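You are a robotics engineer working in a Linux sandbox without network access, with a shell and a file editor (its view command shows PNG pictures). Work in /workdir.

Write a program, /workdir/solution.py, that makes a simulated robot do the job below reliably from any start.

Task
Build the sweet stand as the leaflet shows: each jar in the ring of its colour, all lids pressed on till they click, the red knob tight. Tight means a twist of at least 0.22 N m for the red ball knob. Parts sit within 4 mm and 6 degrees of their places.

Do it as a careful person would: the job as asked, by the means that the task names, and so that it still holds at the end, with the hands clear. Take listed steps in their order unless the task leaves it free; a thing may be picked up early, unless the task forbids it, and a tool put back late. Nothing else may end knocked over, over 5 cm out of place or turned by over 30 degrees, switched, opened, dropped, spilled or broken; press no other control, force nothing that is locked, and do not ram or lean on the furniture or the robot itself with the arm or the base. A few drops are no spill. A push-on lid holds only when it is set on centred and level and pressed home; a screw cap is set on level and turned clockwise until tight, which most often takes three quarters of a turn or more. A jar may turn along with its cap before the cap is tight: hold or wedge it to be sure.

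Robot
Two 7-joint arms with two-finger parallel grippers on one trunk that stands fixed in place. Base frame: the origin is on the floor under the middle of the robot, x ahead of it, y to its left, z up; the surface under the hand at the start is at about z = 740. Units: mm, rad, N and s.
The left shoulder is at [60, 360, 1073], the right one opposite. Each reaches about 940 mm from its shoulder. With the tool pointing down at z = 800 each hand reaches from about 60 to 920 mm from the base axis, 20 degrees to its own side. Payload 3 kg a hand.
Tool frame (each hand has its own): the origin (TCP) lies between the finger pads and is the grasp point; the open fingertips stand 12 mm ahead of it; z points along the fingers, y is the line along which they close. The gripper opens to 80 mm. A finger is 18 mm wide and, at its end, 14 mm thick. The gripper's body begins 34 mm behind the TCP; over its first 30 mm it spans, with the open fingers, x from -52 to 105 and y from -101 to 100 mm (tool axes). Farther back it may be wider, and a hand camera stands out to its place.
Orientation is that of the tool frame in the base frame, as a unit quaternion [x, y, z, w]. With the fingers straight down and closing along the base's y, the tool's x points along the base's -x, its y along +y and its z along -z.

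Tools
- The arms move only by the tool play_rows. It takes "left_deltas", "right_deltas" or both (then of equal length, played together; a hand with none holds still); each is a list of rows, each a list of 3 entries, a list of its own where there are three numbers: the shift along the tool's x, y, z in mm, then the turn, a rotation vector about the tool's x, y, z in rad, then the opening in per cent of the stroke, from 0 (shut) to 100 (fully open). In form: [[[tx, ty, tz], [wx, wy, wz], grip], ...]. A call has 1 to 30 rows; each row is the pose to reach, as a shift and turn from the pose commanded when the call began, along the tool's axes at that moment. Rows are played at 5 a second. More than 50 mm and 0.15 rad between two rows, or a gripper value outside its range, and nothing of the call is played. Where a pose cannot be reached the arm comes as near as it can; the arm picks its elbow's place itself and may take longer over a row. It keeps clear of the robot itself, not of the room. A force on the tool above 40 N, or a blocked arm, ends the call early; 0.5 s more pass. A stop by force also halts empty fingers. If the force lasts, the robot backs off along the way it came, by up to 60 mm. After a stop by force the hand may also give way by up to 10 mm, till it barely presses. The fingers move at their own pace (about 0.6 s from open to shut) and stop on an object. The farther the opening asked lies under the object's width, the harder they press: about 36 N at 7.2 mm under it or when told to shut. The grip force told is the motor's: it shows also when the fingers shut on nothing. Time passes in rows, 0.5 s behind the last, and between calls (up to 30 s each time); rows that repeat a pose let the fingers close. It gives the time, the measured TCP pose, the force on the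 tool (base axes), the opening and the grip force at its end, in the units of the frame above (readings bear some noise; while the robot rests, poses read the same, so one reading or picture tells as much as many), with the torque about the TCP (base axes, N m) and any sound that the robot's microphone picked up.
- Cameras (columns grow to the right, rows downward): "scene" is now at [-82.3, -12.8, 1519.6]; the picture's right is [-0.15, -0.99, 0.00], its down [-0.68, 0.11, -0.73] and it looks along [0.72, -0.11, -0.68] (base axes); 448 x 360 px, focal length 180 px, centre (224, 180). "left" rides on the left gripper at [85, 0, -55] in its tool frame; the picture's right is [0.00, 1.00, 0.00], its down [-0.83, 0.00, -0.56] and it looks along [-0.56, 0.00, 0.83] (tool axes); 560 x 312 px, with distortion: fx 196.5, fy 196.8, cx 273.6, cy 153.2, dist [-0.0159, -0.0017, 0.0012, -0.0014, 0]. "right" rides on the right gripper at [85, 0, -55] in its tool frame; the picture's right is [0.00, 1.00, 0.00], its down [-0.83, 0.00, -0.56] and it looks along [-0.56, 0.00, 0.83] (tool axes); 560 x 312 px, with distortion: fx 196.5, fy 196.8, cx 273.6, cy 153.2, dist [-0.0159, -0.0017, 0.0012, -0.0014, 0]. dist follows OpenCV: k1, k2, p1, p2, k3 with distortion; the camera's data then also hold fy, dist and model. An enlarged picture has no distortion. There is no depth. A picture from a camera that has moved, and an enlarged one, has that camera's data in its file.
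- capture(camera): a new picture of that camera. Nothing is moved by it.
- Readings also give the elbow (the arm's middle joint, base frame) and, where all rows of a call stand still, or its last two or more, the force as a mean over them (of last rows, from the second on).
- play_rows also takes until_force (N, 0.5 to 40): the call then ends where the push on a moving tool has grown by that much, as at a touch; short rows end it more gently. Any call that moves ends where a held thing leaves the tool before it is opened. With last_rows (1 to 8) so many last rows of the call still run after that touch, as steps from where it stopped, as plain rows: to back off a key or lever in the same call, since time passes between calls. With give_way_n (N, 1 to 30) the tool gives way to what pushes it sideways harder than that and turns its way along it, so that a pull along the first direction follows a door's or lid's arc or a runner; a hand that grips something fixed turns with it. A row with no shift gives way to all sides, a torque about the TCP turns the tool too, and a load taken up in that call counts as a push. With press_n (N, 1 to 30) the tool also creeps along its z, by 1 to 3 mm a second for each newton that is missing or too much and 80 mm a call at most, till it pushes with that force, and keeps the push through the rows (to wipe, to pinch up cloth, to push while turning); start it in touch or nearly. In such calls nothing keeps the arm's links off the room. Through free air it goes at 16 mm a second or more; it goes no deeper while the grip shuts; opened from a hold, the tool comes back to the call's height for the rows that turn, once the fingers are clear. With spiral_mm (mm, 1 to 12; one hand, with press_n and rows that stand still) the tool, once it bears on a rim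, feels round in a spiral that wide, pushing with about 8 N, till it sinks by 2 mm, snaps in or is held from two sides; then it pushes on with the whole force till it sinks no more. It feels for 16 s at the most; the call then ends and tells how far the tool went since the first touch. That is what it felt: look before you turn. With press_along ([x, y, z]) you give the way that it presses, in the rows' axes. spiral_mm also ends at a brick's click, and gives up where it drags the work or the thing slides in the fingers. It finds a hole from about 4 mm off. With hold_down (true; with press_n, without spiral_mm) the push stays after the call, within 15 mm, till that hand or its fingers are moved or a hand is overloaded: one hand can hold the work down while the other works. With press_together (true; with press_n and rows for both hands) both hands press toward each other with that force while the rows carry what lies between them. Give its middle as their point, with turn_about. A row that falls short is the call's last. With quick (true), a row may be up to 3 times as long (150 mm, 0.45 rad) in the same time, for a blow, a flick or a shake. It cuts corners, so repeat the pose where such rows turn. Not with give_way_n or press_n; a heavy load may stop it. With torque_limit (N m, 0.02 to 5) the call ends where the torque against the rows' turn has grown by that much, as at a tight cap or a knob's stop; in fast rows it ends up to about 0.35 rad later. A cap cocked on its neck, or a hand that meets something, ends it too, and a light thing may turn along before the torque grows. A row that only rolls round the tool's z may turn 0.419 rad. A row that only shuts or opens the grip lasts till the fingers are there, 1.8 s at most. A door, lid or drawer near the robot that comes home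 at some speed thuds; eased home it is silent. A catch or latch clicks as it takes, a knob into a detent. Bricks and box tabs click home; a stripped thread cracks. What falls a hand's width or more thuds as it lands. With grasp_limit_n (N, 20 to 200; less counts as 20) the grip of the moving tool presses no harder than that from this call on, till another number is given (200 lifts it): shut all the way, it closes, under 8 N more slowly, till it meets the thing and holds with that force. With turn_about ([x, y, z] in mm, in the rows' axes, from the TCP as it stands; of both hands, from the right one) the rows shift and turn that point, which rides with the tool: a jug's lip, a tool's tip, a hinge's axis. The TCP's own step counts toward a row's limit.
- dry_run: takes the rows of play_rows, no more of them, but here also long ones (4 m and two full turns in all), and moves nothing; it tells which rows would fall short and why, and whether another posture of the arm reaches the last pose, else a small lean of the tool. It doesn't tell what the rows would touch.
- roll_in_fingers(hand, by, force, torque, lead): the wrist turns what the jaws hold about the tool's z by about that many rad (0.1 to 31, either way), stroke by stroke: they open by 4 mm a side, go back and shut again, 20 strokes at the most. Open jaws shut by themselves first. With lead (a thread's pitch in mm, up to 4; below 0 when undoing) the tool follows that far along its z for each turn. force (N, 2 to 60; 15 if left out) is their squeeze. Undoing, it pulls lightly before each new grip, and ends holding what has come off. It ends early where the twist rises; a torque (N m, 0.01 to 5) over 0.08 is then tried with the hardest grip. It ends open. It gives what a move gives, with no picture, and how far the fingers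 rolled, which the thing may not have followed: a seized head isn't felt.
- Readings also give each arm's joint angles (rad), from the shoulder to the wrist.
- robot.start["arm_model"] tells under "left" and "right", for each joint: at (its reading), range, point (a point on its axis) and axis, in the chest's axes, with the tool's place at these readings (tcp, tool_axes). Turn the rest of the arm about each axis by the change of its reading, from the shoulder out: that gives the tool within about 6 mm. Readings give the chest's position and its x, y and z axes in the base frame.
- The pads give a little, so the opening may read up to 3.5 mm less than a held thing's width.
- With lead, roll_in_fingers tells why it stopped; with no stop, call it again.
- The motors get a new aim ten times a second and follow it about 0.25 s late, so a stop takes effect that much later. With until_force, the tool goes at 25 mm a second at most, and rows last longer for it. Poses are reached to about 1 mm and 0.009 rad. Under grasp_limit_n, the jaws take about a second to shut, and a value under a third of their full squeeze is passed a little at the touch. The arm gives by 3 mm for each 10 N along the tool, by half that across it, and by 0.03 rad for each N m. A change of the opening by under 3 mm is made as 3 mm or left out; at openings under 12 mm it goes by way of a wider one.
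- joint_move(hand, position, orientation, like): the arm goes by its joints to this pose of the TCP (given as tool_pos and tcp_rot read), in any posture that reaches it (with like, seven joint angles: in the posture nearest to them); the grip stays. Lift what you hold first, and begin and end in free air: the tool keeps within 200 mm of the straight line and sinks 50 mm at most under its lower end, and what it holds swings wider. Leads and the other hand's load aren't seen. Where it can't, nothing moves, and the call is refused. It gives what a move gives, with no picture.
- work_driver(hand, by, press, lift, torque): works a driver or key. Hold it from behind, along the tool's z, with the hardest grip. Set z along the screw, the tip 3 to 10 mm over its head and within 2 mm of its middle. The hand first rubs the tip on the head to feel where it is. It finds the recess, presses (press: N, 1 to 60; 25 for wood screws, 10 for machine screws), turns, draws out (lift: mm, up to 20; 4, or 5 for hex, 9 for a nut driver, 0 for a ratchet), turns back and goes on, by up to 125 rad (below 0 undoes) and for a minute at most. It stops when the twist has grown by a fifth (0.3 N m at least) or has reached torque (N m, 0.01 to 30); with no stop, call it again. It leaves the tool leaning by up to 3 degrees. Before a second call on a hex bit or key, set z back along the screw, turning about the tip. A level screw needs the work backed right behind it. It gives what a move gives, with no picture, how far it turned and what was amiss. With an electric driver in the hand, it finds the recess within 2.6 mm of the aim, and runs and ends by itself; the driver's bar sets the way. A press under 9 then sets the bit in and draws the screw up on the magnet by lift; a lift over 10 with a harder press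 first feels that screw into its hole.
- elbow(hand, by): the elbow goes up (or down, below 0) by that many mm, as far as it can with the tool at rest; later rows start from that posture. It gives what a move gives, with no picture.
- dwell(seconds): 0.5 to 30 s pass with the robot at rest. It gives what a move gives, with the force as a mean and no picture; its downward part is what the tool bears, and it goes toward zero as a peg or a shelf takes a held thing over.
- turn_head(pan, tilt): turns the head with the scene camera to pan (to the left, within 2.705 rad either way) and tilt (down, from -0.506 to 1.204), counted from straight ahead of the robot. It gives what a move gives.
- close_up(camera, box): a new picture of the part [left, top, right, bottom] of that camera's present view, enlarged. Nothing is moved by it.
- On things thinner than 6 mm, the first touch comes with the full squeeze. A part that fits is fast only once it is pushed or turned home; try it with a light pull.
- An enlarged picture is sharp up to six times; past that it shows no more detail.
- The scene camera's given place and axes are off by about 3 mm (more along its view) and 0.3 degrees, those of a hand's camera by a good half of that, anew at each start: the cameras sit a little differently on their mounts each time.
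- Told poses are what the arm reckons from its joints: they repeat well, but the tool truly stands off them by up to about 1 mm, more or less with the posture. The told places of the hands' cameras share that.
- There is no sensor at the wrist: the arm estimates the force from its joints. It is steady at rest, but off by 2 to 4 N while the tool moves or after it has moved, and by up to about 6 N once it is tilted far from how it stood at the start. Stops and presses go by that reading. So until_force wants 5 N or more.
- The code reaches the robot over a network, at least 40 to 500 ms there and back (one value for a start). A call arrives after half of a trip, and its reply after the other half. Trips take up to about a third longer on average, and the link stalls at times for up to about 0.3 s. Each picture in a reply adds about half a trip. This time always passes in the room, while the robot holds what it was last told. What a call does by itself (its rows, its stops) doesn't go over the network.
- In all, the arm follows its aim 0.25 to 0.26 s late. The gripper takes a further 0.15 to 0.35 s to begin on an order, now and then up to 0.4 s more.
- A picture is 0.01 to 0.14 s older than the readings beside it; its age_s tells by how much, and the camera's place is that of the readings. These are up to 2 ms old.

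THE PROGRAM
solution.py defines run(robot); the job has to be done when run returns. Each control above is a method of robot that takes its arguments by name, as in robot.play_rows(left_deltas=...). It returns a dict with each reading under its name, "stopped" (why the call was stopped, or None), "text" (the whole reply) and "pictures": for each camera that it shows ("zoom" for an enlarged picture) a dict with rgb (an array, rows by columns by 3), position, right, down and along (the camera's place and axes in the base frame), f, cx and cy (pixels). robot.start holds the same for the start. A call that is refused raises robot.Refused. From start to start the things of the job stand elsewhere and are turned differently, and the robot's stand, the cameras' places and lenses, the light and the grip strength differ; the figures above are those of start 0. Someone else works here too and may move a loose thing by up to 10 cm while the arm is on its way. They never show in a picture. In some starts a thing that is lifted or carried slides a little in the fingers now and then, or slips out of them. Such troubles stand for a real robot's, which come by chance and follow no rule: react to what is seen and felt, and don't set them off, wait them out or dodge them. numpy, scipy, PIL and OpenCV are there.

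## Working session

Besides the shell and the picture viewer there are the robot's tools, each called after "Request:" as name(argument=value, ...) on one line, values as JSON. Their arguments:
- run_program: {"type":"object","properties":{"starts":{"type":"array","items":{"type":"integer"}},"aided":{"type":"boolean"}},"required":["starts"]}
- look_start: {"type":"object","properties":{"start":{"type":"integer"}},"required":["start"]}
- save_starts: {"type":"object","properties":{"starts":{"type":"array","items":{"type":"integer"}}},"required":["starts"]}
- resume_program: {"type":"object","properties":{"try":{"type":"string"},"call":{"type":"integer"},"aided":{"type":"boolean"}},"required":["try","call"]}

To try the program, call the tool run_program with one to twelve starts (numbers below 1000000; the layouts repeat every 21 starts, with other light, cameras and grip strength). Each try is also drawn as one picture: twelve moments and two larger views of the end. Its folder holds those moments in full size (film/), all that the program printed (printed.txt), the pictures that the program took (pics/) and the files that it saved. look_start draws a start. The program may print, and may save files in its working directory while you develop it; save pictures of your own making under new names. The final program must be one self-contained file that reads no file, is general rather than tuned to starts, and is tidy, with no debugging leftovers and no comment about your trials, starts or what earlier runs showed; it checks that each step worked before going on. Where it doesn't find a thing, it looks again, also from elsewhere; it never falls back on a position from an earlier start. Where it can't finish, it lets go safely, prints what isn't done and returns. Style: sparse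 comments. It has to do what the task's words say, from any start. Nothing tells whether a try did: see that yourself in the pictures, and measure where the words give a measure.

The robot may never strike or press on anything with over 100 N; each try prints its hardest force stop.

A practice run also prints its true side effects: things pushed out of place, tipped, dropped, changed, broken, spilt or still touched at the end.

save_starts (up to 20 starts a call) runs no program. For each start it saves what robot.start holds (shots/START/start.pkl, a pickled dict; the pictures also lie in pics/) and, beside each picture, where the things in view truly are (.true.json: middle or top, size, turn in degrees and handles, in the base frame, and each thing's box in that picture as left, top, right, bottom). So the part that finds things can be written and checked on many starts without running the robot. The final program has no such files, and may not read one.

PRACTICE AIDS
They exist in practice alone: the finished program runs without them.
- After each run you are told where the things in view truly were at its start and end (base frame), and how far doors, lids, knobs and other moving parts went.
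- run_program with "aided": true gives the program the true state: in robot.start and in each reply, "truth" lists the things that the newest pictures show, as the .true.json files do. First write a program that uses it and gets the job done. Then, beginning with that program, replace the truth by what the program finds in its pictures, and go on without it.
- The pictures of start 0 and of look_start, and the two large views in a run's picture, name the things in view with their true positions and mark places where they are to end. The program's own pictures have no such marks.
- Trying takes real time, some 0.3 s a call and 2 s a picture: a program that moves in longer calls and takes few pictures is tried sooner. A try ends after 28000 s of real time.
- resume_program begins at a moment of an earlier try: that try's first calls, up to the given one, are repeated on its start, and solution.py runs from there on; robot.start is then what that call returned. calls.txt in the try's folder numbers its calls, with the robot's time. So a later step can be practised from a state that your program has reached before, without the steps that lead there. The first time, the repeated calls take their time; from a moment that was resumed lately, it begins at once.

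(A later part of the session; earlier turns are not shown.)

Request:
run_program(starts=[42,43,44,45,46,47,48,49,50,51,52], aided=true)

```text
start 42: the program ran to its end; ended at 36 s after 26 calls; force stops 0; side effects: none; picture: runs/023_start42/film.png
truly, at the start (base frame, mm): sweet stand base middle [752.0, -142.0, 874.0], turned -90.0 degrees; red sweet jar middle [712.0, 181.0, 781.0], turned 108.0 degrees; yellow sweet jar middle [603.0, 104.0, 781.0], turned 27.0 degrees; green sweet jar middle [713.0, 29.0, 781.0], turned 13.0 degrees; blue sweet jar middle [601.0, 256.0, 781.0], turned 13.0 degrees; orange sweet jar middle [603.0, 28.0, 781.0], turned 89.0 degrees; pink sweet jar middle [713.0, 105.0, 781.0], turned -174.0 degrees; purple sweet jar middle [602.0, 180.0, 781.0], turned -112.0 degrees; white sweet jar middle [711.0, 257.0, 781.0], turned 176.0 degrees; long spacer sleeve middle [821.0, 258.0, 806.0], turned 0.0 degrees; short spacer sleeve middle [801.0, 138.0, 774.0], turned -143.0 degrees; upper tier middle [759.0, -513.0, 764.0], turned -90.0 degrees; jar lid middle [596.0, -193.0, 754.0], turned 94.0 degrees; jar lid middle [597.0, -339.0, 758.0], turned -96.0 degrees; jar lid middle [737.0, -342.0, 758.0], turned 0.0 degrees; jar lid middle [825.0, -385.0, 758.0], turned -86.0 degrees
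truly, at the end (base frame, mm): sweet stand base middle [752.0, -142.0, 874.0], turned -90.0 degrees; red sweet jar middle [712.0, 181.0, 781.0], turned 108.0 degrees; yellow sweet jar middle [603.0, 104.0, 781.0], turned 27.0 degrees; green sweet jar middle [713.0, 29.0, 781.0], turned 13.0 degrees; blue sweet jar middle [601.0, 256.0, 781.0], turned 13.0 degrees; orange sweet jar middle [603.0, 28.0, 781.0], turned 89.0 degrees; pink sweet jar middle [713.0, 105.0, 781.0], turned -174.0 degrees; purple sweet jar middle [602.0, 180.0, 781.0], turned -112.0 degrees; white sweet jar middle [711.0, 257.0, 781.0], turned 176.0 degrees; long spacer sleeve middle [821.0, 258.0, 806.0], turned 0.0 degrees; short spacer sleeve middle [801.0, 138.0, 774.0], turned -143.0 degrees; upper tier middle [759.0, -513.0, 764.0], turned -90.0 degrees; jar lid middle [596.0, -193.0, 754.0], turned 94.0 degrees; jar lid middle [597.0, -339.0, 758.0], turned -96.0 degrees; jar lid middle [737.0, -342.0, 758.0], turned 0.0 degrees; jar lid middle [825.0, -385.0, 758.0], turned -86.0 degrees
[36] astray [] pics 11
[36] [(1.8, 'orange jar'), (1.3, 'red jar'), (1.0, 'short sleeve')] 16
[36] cpu 6

start 43: the program ran to its end; ended at 38 s after 27 calls; force stops 0; side effects: none; picture: runs/023_start43/film.png
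truly, at the start (base frame, mm): sweet stand base middle [778.0, -209.0, 874.0], turned -93.0 degrees; red sweet jar middle [718.0, 141.0, 781.0], turned 105.0 degrees; yellow sweet jar middle [604.0, 70.0, 781.0], turned 24.0 degrees; green sweet jar middle [765.0, -11.0, 781.0], turned 89.0 degrees; blue sweet jar middle [611.0, 222.0, 781.0], turned 10.0 degrees; orange sweet jar middle [601.0, -6.0, 781.0], turned 86.0 degrees; pink sweet jar middle [714.0, 65.0, 781.0], turned -177.0 degrees; purple sweet jar middle [608.0, 146.0, 781.0], turned -115.0 degrees; white sweet jar middle [721.0, 217.0, 781.0], turned 173.0 degrees; long spacer sleeve middle [831.0, 212.0, 806.0], turned -3.0 degrees; short spacer sleeve middle [811.0, 116.0, 774.0], turned -52.0 degrees; upper tier middle [777.0, -557.0, 764.0], turned -90.0 degrees; jar lid middle [595.0, -386.0, 758.0], turned 0.0 degrees; jar lid middle [675.0, -386.0, 758.0], turned 0.0 degrees; jar lid middle [755.0, -386.0, 758.0], turned 0.0 degrees; jar lid middle [842.0, -397.0, 758.0], turned 54.0 degrees
truly, at the end (base frame, mm): sweet stand base middle [778.0, -209.0, 874.0], turned -93.0 degrees; red sweet jar middle [718.0, 141.0, 781.0], turned 105.0 degrees; yellow sweet jar middle [604.0, 70.0, 781.0], turned 24.0 degrees; green sweet jar middle [765.0, -11.0, 781.0], turned 89.0 degrees; blue sweet jar middle [611.0, 222.0, 781.0], turned 10.0 degrees; orange sweet jar middle [601.0, -6.0, 781.0], turned 86.0 degrees; pink sweet jar middle [714.0, 65.0, 781.0], turned -177.0 degrees; purple sweet jar middle [608.0, 146.0, 781.0], turned -115.0 degrees; white sweet jar middle [721.0, 217.0, 781.0], turned 173.0 degrees; long spacer sleeve middle [831.0, 212.0, 806.0], turned -3.0 degrees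; short spacer sleeve middle [811.0, 116.0, 774.0], turned -52.0 degrees; upper tier middle [777.0, -557.0, 764.0], turned -90.0 degrees; jar lid middle [595.0, -386.0, 758.0], turned 0.0 degrees; jar lid middle [675.0, -386.0, 758.0], turned 0.0 degrees; jar lid middle [755.0, -386.0, 758.0], turned 0.0 degrees; jar lid middle [842.0, -397.0, 758.0], turned 54.0 degrees
[37] astray [] pics 11
[37] [(1.9, 'red jar'), (1.9, 'green jar'), (1.3, 'pink jar')] 16
[37] cpu 6

start 44: the program ran to its end; ended at 37 s after 26 calls; force stops 0; side effects: none; picture: runs/023_start44/film.png
truly, at the start (base frame, mm): sweet stand base middle [723.0, -204.0, 874.0], turned -91.0 degrees; red sweet jar middle [820.0, 140.0, 781.0], turned 105.0 degrees; yellow sweet jar middle [611.0, 70.0, 781.0], turned 24.0 degrees; green sweet jar middle [719.0, -9.0, 781.0], turned 11.0 degrees; blue sweet jar middle [616.0, 222.0, 781.0], turned 11.0 degrees; orange sweet jar middle [609.0, -6.0, 781.0], turned 87.0 degrees; pink sweet jar middle [693.0, 119.0, 781.0], turned -174.0 degrees; purple sweet jar middle [614.0, 146.0, 781.0], turned -114.0 degrees; white sweet jar middle [726.0, 219.0, 781.0], turned 174.0 degrees; long spacer sleeve middle [836.0, 216.0, 806.0], turned -2.0 degrees; short spacer sleeve middle [789.0, 66.0, 774.0], turned -152.0 degrees; upper tier middle [774.0, -569.0, 764.0], turned -94.0 degrees; jar lid middle [561.0, -131.0, 754.0], turned 91.0 degrees; jar lid middle [643.0, -387.0, 758.0], turned -113.0 degrees; jar lid middle [764.0, -397.0, 758.0], turned -4.0 degrees; jar lid middle [844.0, -402.0, 758.0], turned -4.0 degrees
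truly, at the end (base frame, mm): sweet stand base middle [723.0, -204.0, 874.0], turned -91.0 degrees; red sweet jar middle [820.0, 140.0, 781.0], turned 105.0 degrees; yellow sweet jar middle [611.0, 70.0, 781.0], turned 24.0 degrees; green sweet jar middle [719.0, -9.0, 781.0], turned 11.0 degrees; blue sweet jar middle [616.0, 222.0, 781.0], turned 11.0 degrees; orange sweet jar middle [609.0, -6.0, 781.0], turned 87.0 degrees; pink sweet jar middle [693.0, 119.0, 781.0], turned -174.0 degrees; purple sweet jar middle [614.0, 146.0, 781.0], turned -114.0 degrees; white sweet jar middle [726.0, 219.0, 781.0], turned 174.0 degrees; long spacer sleeve middle [836.0, 216.0, 806.0], turned -2.0 degrees; short spacer sleeve middle [789.0, 66.0, 774.0], turned -152.0 degrees; upper tier middle [774.0, -569.0, 764.0], turned -94.0 degrees; jar lid middle [561.0, -131.0, 754.0], turned 91.0 degrees; jar lid middle [643.0, -387.0, 758.0], turned -113.0 degrees; jar lid middle [764.0, -397.0, 758.0], turned -4.0 degrees; jar lid middle [844.0, -402.0, 758.0], turned -4.0 degrees
[37] astray [] pics 11
[37] [(1.8, 'white jar'), (1.8, 'orange jar'), (1.5, 'lid')] 16
[37] cpu 6

start 45: the program ran to its end; ended at 38 s after 26 calls; force stops 0; side effects: none; picture: runs/023_start45/film.png
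truly, at the start (base frame, mm): sweet stand base middle [750.0, -199.0, 874.0], turned -95.0 degrees; red sweet jar middle [726.0, 152.0, 781.0], turned 104.0 degrees; yellow sweet jar middle [611.0, 83.0, 781.0], turned 23.0 degrees; green sweet jar middle [717.0, 0.0, 781.0], turned 9.0 degrees; blue sweet jar middle [620.0, 235.0, 781.0], turned 9.0 degrees; orange sweet jar middle [607.0, 7.0, 781.0], turned 85.0 degrees; pink sweet jar middle [721.0, 76.0, 781.0], turned -178.0 degrees; purple sweet jar middle [616.0, 159.0, 781.0], turned -116.0 degrees; white sweet jar middle [730.0, 228.0, 781.0], turned 172.0 degrees; long spacer sleeve middle [840.0, 221.0, 806.0], turned -3.0 degrees; short spacer sleeve middle [797.0, 178.0, 774.0], turned -121.0 degrees; upper tier middle [779.0, -559.0, 764.0], turned -89.0 degrees; jar lid middle [555.0, -249.0, 754.0], turned 142.0 degrees; jar lid middle [673.0, -390.0, 758.0], turned 1.0 degrees; jar lid middle [750.0, -413.0, 758.0], turned -83.0 degrees; jar lid middle [833.0, -387.0, 758.0], turned 1.0 degrees
truly, at the end (base frame, mm): sweet stand base middle [750.0, -199.0, 874.0], turned -95.0 degrees; red sweet jar middle [726.0, 152.0, 781.0], turned 104.0 degrees; yellow sweet jar middle [611.0, 83.0, 781.0], turned 23.0 degrees; green sweet jar middle [717.0, 0.0, 781.0], turned 9.0 degrees; blue sweet jar middle [620.0, 235.0, 781.0], turned 9.0 degrees; orange sweet jar middle [607.0, 7.0, 781.0], turned 85.0 degrees; pink sweet jar middle [721.0, 76.0, 781.0], turned -178.0 degrees; purple sweet jar middle [616.0, 159.0, 781.0], turned -116.0 degrees; white sweet jar middle [730.0, 228.0, 781.0], turned 172.0 degrees; long spacer sleeve middle [840.0, 221.0, 806.0], turned -3.0 degrees; short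 spacer sleeve middle [797.0, 178.0, 774.0], turned -121.0 degrees; upper tier middle [779.0, -559.0, 764.0], turned -89.0 degrees; jar lid middle [555.0, -249.0, 754.0], turned 142.0 degrees; jar lid middle [673.0, -390.0, 758.0], turned 1.0 degrees; jar lid middle [750.0, -413.0, 758.0], turned -83.0 degrees; jar lid middle [833.0, -387.0, 758.0], turned 1.0 degrees
[38] astray [] pics 11
[38] [(2.6, 'lid'), (2.1, 'upper tier'), (2.1, 'green jar')] 16
[38] cpu 6

start 46: the program ran to its end; ended at 38 s after 26 calls; force stops 0; side effects: none; picture: runs/023_start46/film.png
truly, at the start (base frame, mm): sweet stand base middle [767.0, -153.0, 874.0], turned -90.0 degrees; red sweet jar middle [730.0, 197.0, 781.0], turned 109.0 degrees; yellow sweet jar middle [623.0, 118.0, 781.0], turned 28.0 degrees; green sweet jar middle [827.0, 188.0, 781.0], turned 58.0 degrees; blue sweet jar middle [618.0, 270.0, 781.0], turned 14.0 degrees; orange sweet jar middle [625.0, 42.0, 781.0], turned 90.0 degrees; pink sweet jar middle [746.0, 63.0, 781.0], turned -73.0 degrees; purple sweet jar middle [620.0, 194.0, 781.0], turned -111.0 degrees; white sweet jar middle [728.0, 273.0, 781.0], turned 177.0 degrees; long spacer sleeve middle [838.0, 277.0, 806.0], turned 2.0 degrees; short spacer sleeve middle [843.0, 125.0, 774.0], turned 2.0 degrees; upper tier middle [771.0, -507.0, 764.0], turned -88.0 degrees; jar lid middle [583.0, -343.0, 758.0], turned 2.0 degrees; jar lid middle [663.0, -340.0, 758.0], turned 2.0 degrees; jar lid middle [743.0, -337.0, 758.0], turned 2.0 degrees; jar lid middle [823.0, -334.0, 758.0], turned 2.0 degrees
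truly, at the end (base frame, mm): sweet stand base middle [767.0, -153.0, 874.0], turned -90.0 degrees; red sweet jar middle [730.0, 197.0, 781.0], turned 109.0 degrees; yellow sweet jar middle [623.0, 118.0, 781.0], turned 28.0 degrees; green sweet jar middle [827.0, 188.0, 781.0], turned 58.0 degrees; blue sweet jar middle [618.0, 270.0, 781.0], turned 14.0 degrees; orange sweet jar middle [625.0, 42.0, 781.0], turned 90.0 degrees; pink sweet jar middle [746.0, 63.0, 781.0], turned -73.0 degrees; purple sweet jar middle [620.0, 194.0, 781.0], turned -111.0 degrees; white sweet jar middle [728.0, 273.0, 781.0], turned 177.0 degrees; long spacer sleeve middle [838.0, 277.0, 806.0], turned 2.0 degrees; short spacer sleeve middle [843.0, 125.0, 774.0], turned 2.0 degrees; upper tier middle [771.0, -507.0, 764.0], turned -88.0 degrees; jar lid middle [583.0, -343.0, 758.0], turned 2.0 degrees; jar lid middle [663.0, -340.0, 758.0], turned 2.0 degrees; jar lid middle [743.0, -337.0, 758.0], turned 2.0 degrees; jar lid middle [823.0, -334.0, 758.0], turned 2.0 degrees
[38] astray [] pics 11
[38] [(2.6, 'long sleeve'), (1.9, 'lid'), (1.7, 'red jar')] 16
[38] cpu 6

start 47: the program ran to its end; ended at 36 s after 27 calls; force stops 0; side effects: none; picture: runs/023_start47/film.png
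truly, at the start (base frame, mm): sweet stand base middle [732.0, -143.0, 874.0], turned -92.0 degrees; red sweet jar middle [689.0, 259.0, 781.0], turned 29.0 degrees; yellow sweet jar middle [605.0, 112.0, 781.0], turned 26.0 degrees; green sweet jar middle [715.0, 36.0, 781.0], turned 13.0 degrees; blue sweet jar middle [605.0, 264.0, 781.0], turned 12.0 degrees; orange sweet jar middle [605.0, 36.0, 781.0], turned 89.0 degrees; pink sweet jar middle [686.0, 161.0, 781.0], turned 12.0 degrees; purple sweet jar middle [605.0, 188.0, 781.0], turned -112.0 degrees; white sweet jar middle [792.0, 201.0, 781.0], turned 5.0 degrees; long spacer sleeve middle [825.0, 264.0, 806.0], turned 0.0 degrees; short spacer sleeve middle [787.0, 130.0, 774.0], turned 97.0 degrees; upper tier middle [760.0, -510.0, 764.0], turned -89.0 degrees; jar lid middle [574.0, -195.0, 754.0], turned -94.0 degrees; jar lid middle [600.0, -347.0, 758.0], turned 99.0 degrees; jar lid middle [734.0, -340.0, 758.0], turned 1.0 degrees; jar lid middle [814.0, -338.0, 758.0], turned 1.0 degrees
truly, at the end (base frame, mm): sweet stand base middle [732.0, -143.0, 874.0], turned -92.0 degrees; red sweet jar middle [689.0, 259.0, 781.0], turned 29.0 degrees; yellow sweet jar middle [605.0, 112.0, 781.0], turned 26.0 degrees; green sweet jar middle [715.0, 36.0, 781.0], turned 13.0 degrees; blue sweet jar middle [605.0, 264.0, 781.0], turned 12.0 degrees; orange sweet jar middle [605.0, 36.0, 781.0], turned 89.0 degrees; pink sweet jar middle [686.0, 161.0, 781.0], turned 12.0 degrees; purple sweet jar middle [605.0, 188.0, 781.0], turned -112.0 degrees; white sweet jar middle [792.0, 201.0, 781.0], turned 5.0 degrees; long spacer sleeve middle [825.0, 264.0, 806.0], turned 0.0 degrees; short spacer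 sleeve middle [787.0, 130.0, 774.0], turned 97.0 degrees; upper tier middle [760.0, -510.0, 764.0], turned -89.0 degrees; jar lid middle [574.0, -195.0, 754.0], turned -94.0 degrees; jar lid middle [600.0, -347.0, 758.0], turned 99.0 degrees; jar lid middle [734.0, -340.0, 758.0], turned 1.0 degrees; jar lid middle [814.0, -338.0, 758.0], turned 1.0 degrees
[36] astray [] pics 11
[36] [(2.4, 'white jar'), (1.8, 'red jar'), (1.7, 'green jar')] 16
[36] cpu 6

start 48: the program ran to its end; ended at 42 s after 26 calls; force stops 0; side effects: none; picture: runs/023_start48/film.png
truly, at the start (base frame, mm): sweet stand base middle [751.0, -199.0, 874.0], turned -88.0 degrees; red sweet jar middle [718.0, 157.0, 781.0], turned 108.0 degrees; yellow sweet jar middle [609.0, 79.0, 781.0], turned 27.0 degrees; green sweet jar middle [720.0, 5.0, 781.0], turned 14.0 degrees; blue sweet jar middle [607.0, 231.0, 781.0], turned 13.0 degrees; orange sweet jar middle [610.0, 3.0, 781.0], turned 89.0 degrees; pink sweet jar middle [719.0, 81.0, 781.0], turned -174.0 degrees; purple sweet jar middle [608.0, 155.0, 781.0], turned -111.0 degrees; white sweet jar middle [717.0, 233.0, 781.0], turned 176.0 degrees; long spacer sleeve middle [827.0, 234.0, 806.0], turned 1.0 degrees; short spacer sleeve middle [844.0, 150.0, 774.0], turned -40.0 degrees; upper tier middle [789.0, -559.0, 764.0], turned -84.0 degrees; jar lid middle [584.0, -247.0, 754.0], turned 35.0 degrees; jar lid middle [670.0, -400.0, 758.0], turned 6.0 degrees; jar lid middle [750.0, -391.0, 758.0], turned 6.0 degrees; jar lid middle [829.0, -383.0, 758.0], turned 6.0 degrees
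truly, at the end (base frame, mm): sweet stand base middle [751.0, -199.0, 874.0], turned -88.0 degrees; red sweet jar middle [718.0, 157.0, 781.0], turned 108.0 degrees; yellow sweet jar middle [609.0, 79.0, 781.0], turned 27.0 degrees; green sweet jar middle [720.0, 5.0, 781.0], turned 14.0 degrees; blue sweet jar middle [607.0, 231.0, 781.0], turned 13.0 degrees; orange sweet jar middle [610.0, 3.0, 781.0], turned 89.0 degrees; pink sweet jar middle [719.0, 81.0, 781.0], turned -174.0 degrees; purple sweet jar middle [608.0, 155.0, 781.0], turned -111.0 degrees; white sweet jar middle [717.0, 233.0, 781.0], turned 176.0 degrees; long spacer sleeve middle [827.0, 234.0, 806.0], turned 1.0 degrees; short spacer sleeve middle [844.0, 150.0, 774.0], turned -40.0 degrees; upper tier middle [789.0, -559.0, 764.0], turned -84.0 degrees; jar lid middle [584.0, -247.0, 754.0], turned 35.0 degrees; jar lid middle [670.0, -400.0, 758.0], turned 6.0 degrees; jar lid middle [750.0, -391.0, 758.0], turned 6.0 degrees; jar lid middle [829.0, -383.0, 758.0], turned 6.0 degrees
[42] astray [] pics 11
[42] [(2.2, 'white jar'), (1.9, 'pink jar'), (1.9, 'orange jar')] 16
[42] cpu 6

start 49: the program ran to its end; ended at 80 s after 50 calls; force stops 0; side effects: none; picture: runs/023_start49/film.png
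truly, at the start (base frame, mm): sweet stand base middle [757.0, -191.0, 874.0], turned -86.0 degrees; red sweet jar middle [717.0, 147.0, 781.0], turned 107.0 degrees; yellow sweet jar middle [560.0, -94.0, 777.0], turned -6.0 degrees; green sweet jar middle [716.0, -5.0, 781.0], turned 12.0 degrees; blue sweet jar middle [591.0, 203.0, 781.0], turned 9.0 degrees; orange sweet jar middle [606.0, -4.0, 781.0], turned 88.0 degrees; pink sweet jar middle [716.0, 71.0, 781.0], turned -175.0 degrees; purple sweet jar middle [621.0, 103.0, 781.0], turned 99.0 degrees; white sweet jar middle [718.0, 223.0, 781.0], turned 175.0 degrees; long spacer sleeve middle [828.0, 222.0, 806.0], turned 0.0 degrees; short spacer sleeve middle [826.0, 17.0, 774.0], turned 123.0 degrees; upper tier middle [778.0, -571.0, 764.0], turned -91.0 degrees; jar lid middle [581.0, -286.0, 754.0], turned 22.0 degrees; jar lid middle [680.0, -398.0, 758.0], turned -1.0 degrees; jar lid middle [760.0, -400.0, 758.0], turned -1.0 degrees; jar lid middle [840.0, -402.0, 758.0], turned -1.0 degrees
truly, at the end (base frame, mm): sweet stand base middle [757.0, -191.0, 874.0], turned -86.0 degrees; red sweet jar middle [717.0, 147.0, 781.0], turned 107.0 degrees; yellow sweet jar middle [560.0, -94.0, 777.0], turned -6.0 degrees; green sweet jar middle [716.0, -5.0, 781.0], turned 12.0 degrees; blue sweet jar middle [591.0, 203.0, 781.0], turned 9.0 degrees; orange sweet jar middle [606.0, -4.0, 781.0], turned 88.0 degrees; pink sweet jar middle [716.0, 71.0, 781.0], turned -175.0 degrees; purple sweet jar middle [621.0, 103.0, 781.0], turned 99.0 degrees; white sweet jar middle [718.0, 223.0, 781.0], turned 175.0 degrees; long spacer sleeve middle [828.0, 222.0, 806.0], turned 0.0 degrees; short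 spacer sleeve middle [826.0, 17.0, 774.0], turned 123.0 degrees; upper tier middle [778.0, -571.0, 764.0], turned -91.0 degrees; jar lid middle [581.0, -286.0, 754.0], turned 22.0 degrees; jar lid middle [680.0, -398.0, 758.0], turned -1.0 degrees; jar lid middle [760.0, -400.0, 758.0], turned -1.0 degrees; jar lid middle [840.0, -402.0, 758.0], turned -1.0 degrees
[80] astray [] pics 20
[80] [(4.1, 'white jar'), (3.9, 'blue jar'), (3.1, 'red jar')] 16
[80] cpu 7

start 50: the program ran to its end; ended at 37 s after 26 calls; force stops 0; side effects: none; picture: runs/023_start50/film.png
truly, at the start (base frame, mm): sweet stand base middle [789.0, -195.0, 874.0], turned -86.0 degrees; red sweet jar middle [797.0, 145.0, 781.0], turned 178.0 degrees; yellow sweet jar middle [662.0, 86.0, 781.0], turned 21.0 degrees; green sweet jar middle [764.0, 1.0, 781.0], turned 8.0 degrees; blue sweet jar middle [675.0, 238.0, 781.0], turned 7.0 degrees; orange sweet jar middle [655.0, 11.0, 781.0], turned 83.0 degrees; pink sweet jar middle [771.0, 76.0, 781.0], turned -180.0 degrees; purple sweet jar middle [668.0, 162.0, 781.0], turned -118.0 degrees; white sweet jar middle [785.0, 228.0, 781.0], turned 170.0 degrees; long spacer sleeve middle [894.0, 218.0, 806.0], turned -5.0 degrees; short spacer sleeve middle [886.0, 129.0, 774.0], turned 168.0 degrees; upper tier middle [838.0, -555.0, 764.0], turned -86.0 degrees; jar lid middle [607.0, -236.0, 754.0], turned -24.0 degrees; jar lid middle [725.0, -391.0, 758.0], turned 4.0 degrees; jar lid middle [805.0, -386.0, 758.0], turned 4.0 degrees; jar lid middle [873.0, -420.0, 758.0], turned 1.0 degrees
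truly, at the end (base frame, mm): sweet stand base middle [789.0, -195.0, 874.0], turned -86.0 degrees; red sweet jar middle [797.0, 145.0, 781.0], turned 178.0 degrees; yellow sweet jar middle [662.0, 86.0, 781.0], turned 21.0 degrees; green sweet jar middle [764.0, 1.0, 781.0], turned 8.0 degrees; blue sweet jar middle [675.0, 238.0, 781.0], turned 7.0 degrees; orange sweet jar middle [655.0, 11.0, 781.0], turned 83.0 degrees; pink sweet jar middle [771.0, 76.0, 781.0], turned -180.0 degrees; purple sweet jar middle [668.0, 162.0, 781.0], turned -118.0 degrees; white sweet jar middle [785.0, 228.0, 781.0], turned 170.0 degrees; long spacer sleeve middle [894.0, 218.0, 806.0], turned -5.0 degrees; short spacer sleeve middle [886.0, 129.0, 774.0], turned 168.0 degrees; upper tier middle [838.0, -555.0, 764.0], turned -86.0 degrees; jar lid middle [607.0, -236.0, 754.0], turned -24.0 degrees; jar lid middle [725.0, -391.0, 758.0], turned 4.0 degrees; jar lid middle [805.0, -386.0, 758.0], turned 4.0 degrees; jar lid middle [873.0, -420.0, 758.0], turned 1.0 degrees
[37] astray [] pics 11
[37] [(1.9, 'lid'), (1.8, 'pink jar'), (1.7, 'upper tier')] 16
[37] cpu 6

start 51: the program ran to its end; ended at 40 s after 26 calls; force stops 0; side effects: none; picture: runs/023_start51/film.png
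truly, at the start (base frame, mm): sweet stand base middle [763.0, -138.0, 874.0], turned -87.0 degrees; red sweet jar middle [719.0, 218.0, 781.0], turned 107.0 degrees; yellow sweet jar middle [629.0, 110.0, 781.0], turned 92.0 degrees; green sweet jar middle [719.0, 66.0, 781.0], turned 13.0 degrees; blue sweet jar middle [609.0, 294.0, 781.0], turned 12.0 degrees; orange sweet jar middle [585.0, -129.0, 777.0], turned -100.0 degrees; pink sweet jar middle [719.0, 142.0, 781.0], turned -175.0 degrees; purple sweet jar middle [609.0, 218.0, 781.0], turned -112.0 degrees; white sweet jar middle [719.0, 294.0, 781.0], turned 175.0 degrees; long spacer sleeve middle [829.0, 293.0, 806.0], turned 0.0 degrees; short spacer sleeve middle [825.0, 90.0, 774.0], turned 0.0 degrees; upper tier middle [788.0, -500.0, 764.0], turned -85.0 degrees; jar lid middle [593.0, -345.0, 758.0], turned 5.0 degrees; jar lid middle [672.0, -338.0, 758.0], turned 5.0 degrees; jar lid middle [753.0, -349.0, 758.0], turned -107.0 degrees; jar lid middle [832.0, -325.0, 758.0], turned 5.0 degrees
truly, at the end (base frame, mm): sweet stand base middle [763.0, -138.0, 874.0], turned -87.0 degrees; red sweet jar middle [719.0, 218.0, 781.0], turned 107.0 degrees; yellow sweet jar middle [629.0, 110.0, 781.0], turned 92.0 degrees; green sweet jar middle [719.0, 66.0, 781.0], turned 13.0 degrees; blue sweet jar middle [609.0, 294.0, 781.0], turned 12.0 degrees; orange sweet jar middle [585.0, -129.0, 777.0], turned -100.0 degrees; pink sweet jar middle [719.0, 142.0, 781.0], turned -175.0 degrees; purple sweet jar middle [609.0, 218.0, 781.0], turned -112.0 degrees; white sweet jar middle [719.0, 294.0, 781.0], turned 175.0 degrees; long spacer sleeve middle [829.0, 293.0, 806.0], turned 0.0 degrees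; short spacer sleeve middle [825.0, 90.0, 774.0], turned 0.0 degrees; upper tier middle [788.0, -500.0, 764.0], turned -85.0 degrees; jar lid middle [593.0, -345.0, 758.0], turned 5.0 degrees; jar lid middle [672.0, -338.0, 758.0], turned 5.0 degrees; jar lid middle [753.0, -349.0, 758.0], turned -107.0 degrees; jar lid middle [832.0, -325.0, 758.0], turned 5.0 degrees
[40] astray [] pics 11
[40] [(1.7, 'white jar'), (1.3, 'red jar'), (1.3, 'green jar')] 16
[40] cpu 6

start 52: the program ran to its end; ended at 49 s after 26 calls; force stops 0; side effects: none; picture: runs/023_start52/film.png
truly, at the start (base frame, mm): sweet stand base middle [768.0, -216.0, 874.0], turned -89.0 degrees; red sweet jar middle [686.0, 138.0, 781.0], turned -89.0 degrees; yellow sweet jar middle [605.0, 62.0, 781.0], turned 26.0 degrees; green sweet jar middle [715.0, -14.0, 781.0], turned 13.0 degrees; blue sweet jar middle [683.0, 221.0, 781.0], turned -93.0 degrees; orange sweet jar middle [557.0, -226.0, 777.0], turned -60.0 degrees; pink sweet jar middle [715.0, 62.0, 781.0], turned -175.0 degrees; purple sweet jar middle [589.0, 224.0, 781.0], turned 88.0 degrees; white sweet jar middle [820.0, 144.0, 781.0], turned -115.0 degrees; long spacer sleeve middle [825.0, 214.0, 806.0], turned 0.0 degrees; short spacer sleeve middle [829.0, 267.0, 770.0], turned 35.0 degrees; upper tier middle [764.0, -566.0, 764.0], turned -90.0 degrees; jar lid middle [587.0, -122.0, 754.0], turned -141.0 degrees; jar lid middle [598.0, -389.0, 758.0], turned 70.0 degrees; jar lid middle [731.0, -432.0, 758.0], turned -87.0 degrees; jar lid middle [798.0, -434.0, 758.0], turned 90.0 degrees
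truly, at the end (base frame, mm): sweet stand base middle [768.0, -216.0, 874.0], turned -89.0 degrees; red sweet jar middle [686.0, 138.0, 781.0], turned -89.0 degrees; yellow sweet jar middle [605.0, 62.0, 781.0], turned 26.0 degrees; green sweet jar middle [715.0, -14.0, 781.0], turned 13.0 degrees; blue sweet jar middle [683.0, 221.0, 781.0], turned -93.0 degrees; orange sweet jar middle [557.0, -226.0, 777.0], turned -60.0 degrees; pink sweet jar middle [715.0, 62.0, 781.0], turned -175.0 degrees; purple sweet jar middle [589.0, 224.0, 781.0], turned 88.0 degrees; white sweet jar middle [820.0, 144.0, 781.0], turned -115.0 degrees; long spacer sleeve middle [825.0, 214.0, 806.0], turned 0.0 degrees; short spacer sleeve middle [829.0, 267.0, 770.0], turned 35.0 degrees; upper tier middle [764.0, -566.0, 764.0], turned -90.0 degrees; jar lid middle [587.0, -122.0, 754.0], turned -141.0 degrees; jar lid middle [598.0, -389.0, 758.0], turned 70.0 degrees; jar lid middle [731.0, -432.0, 758.0], turned -87.0 degrees; jar lid middle [798.0, -434.0, 758.0], turned 90.0 degrees
[48] astray [] pics 11
[48] [(3.7, 'green jar'), (3.6, 'upper tier'), (3.0, 'white jar')] 16
[48] cpu 6
```

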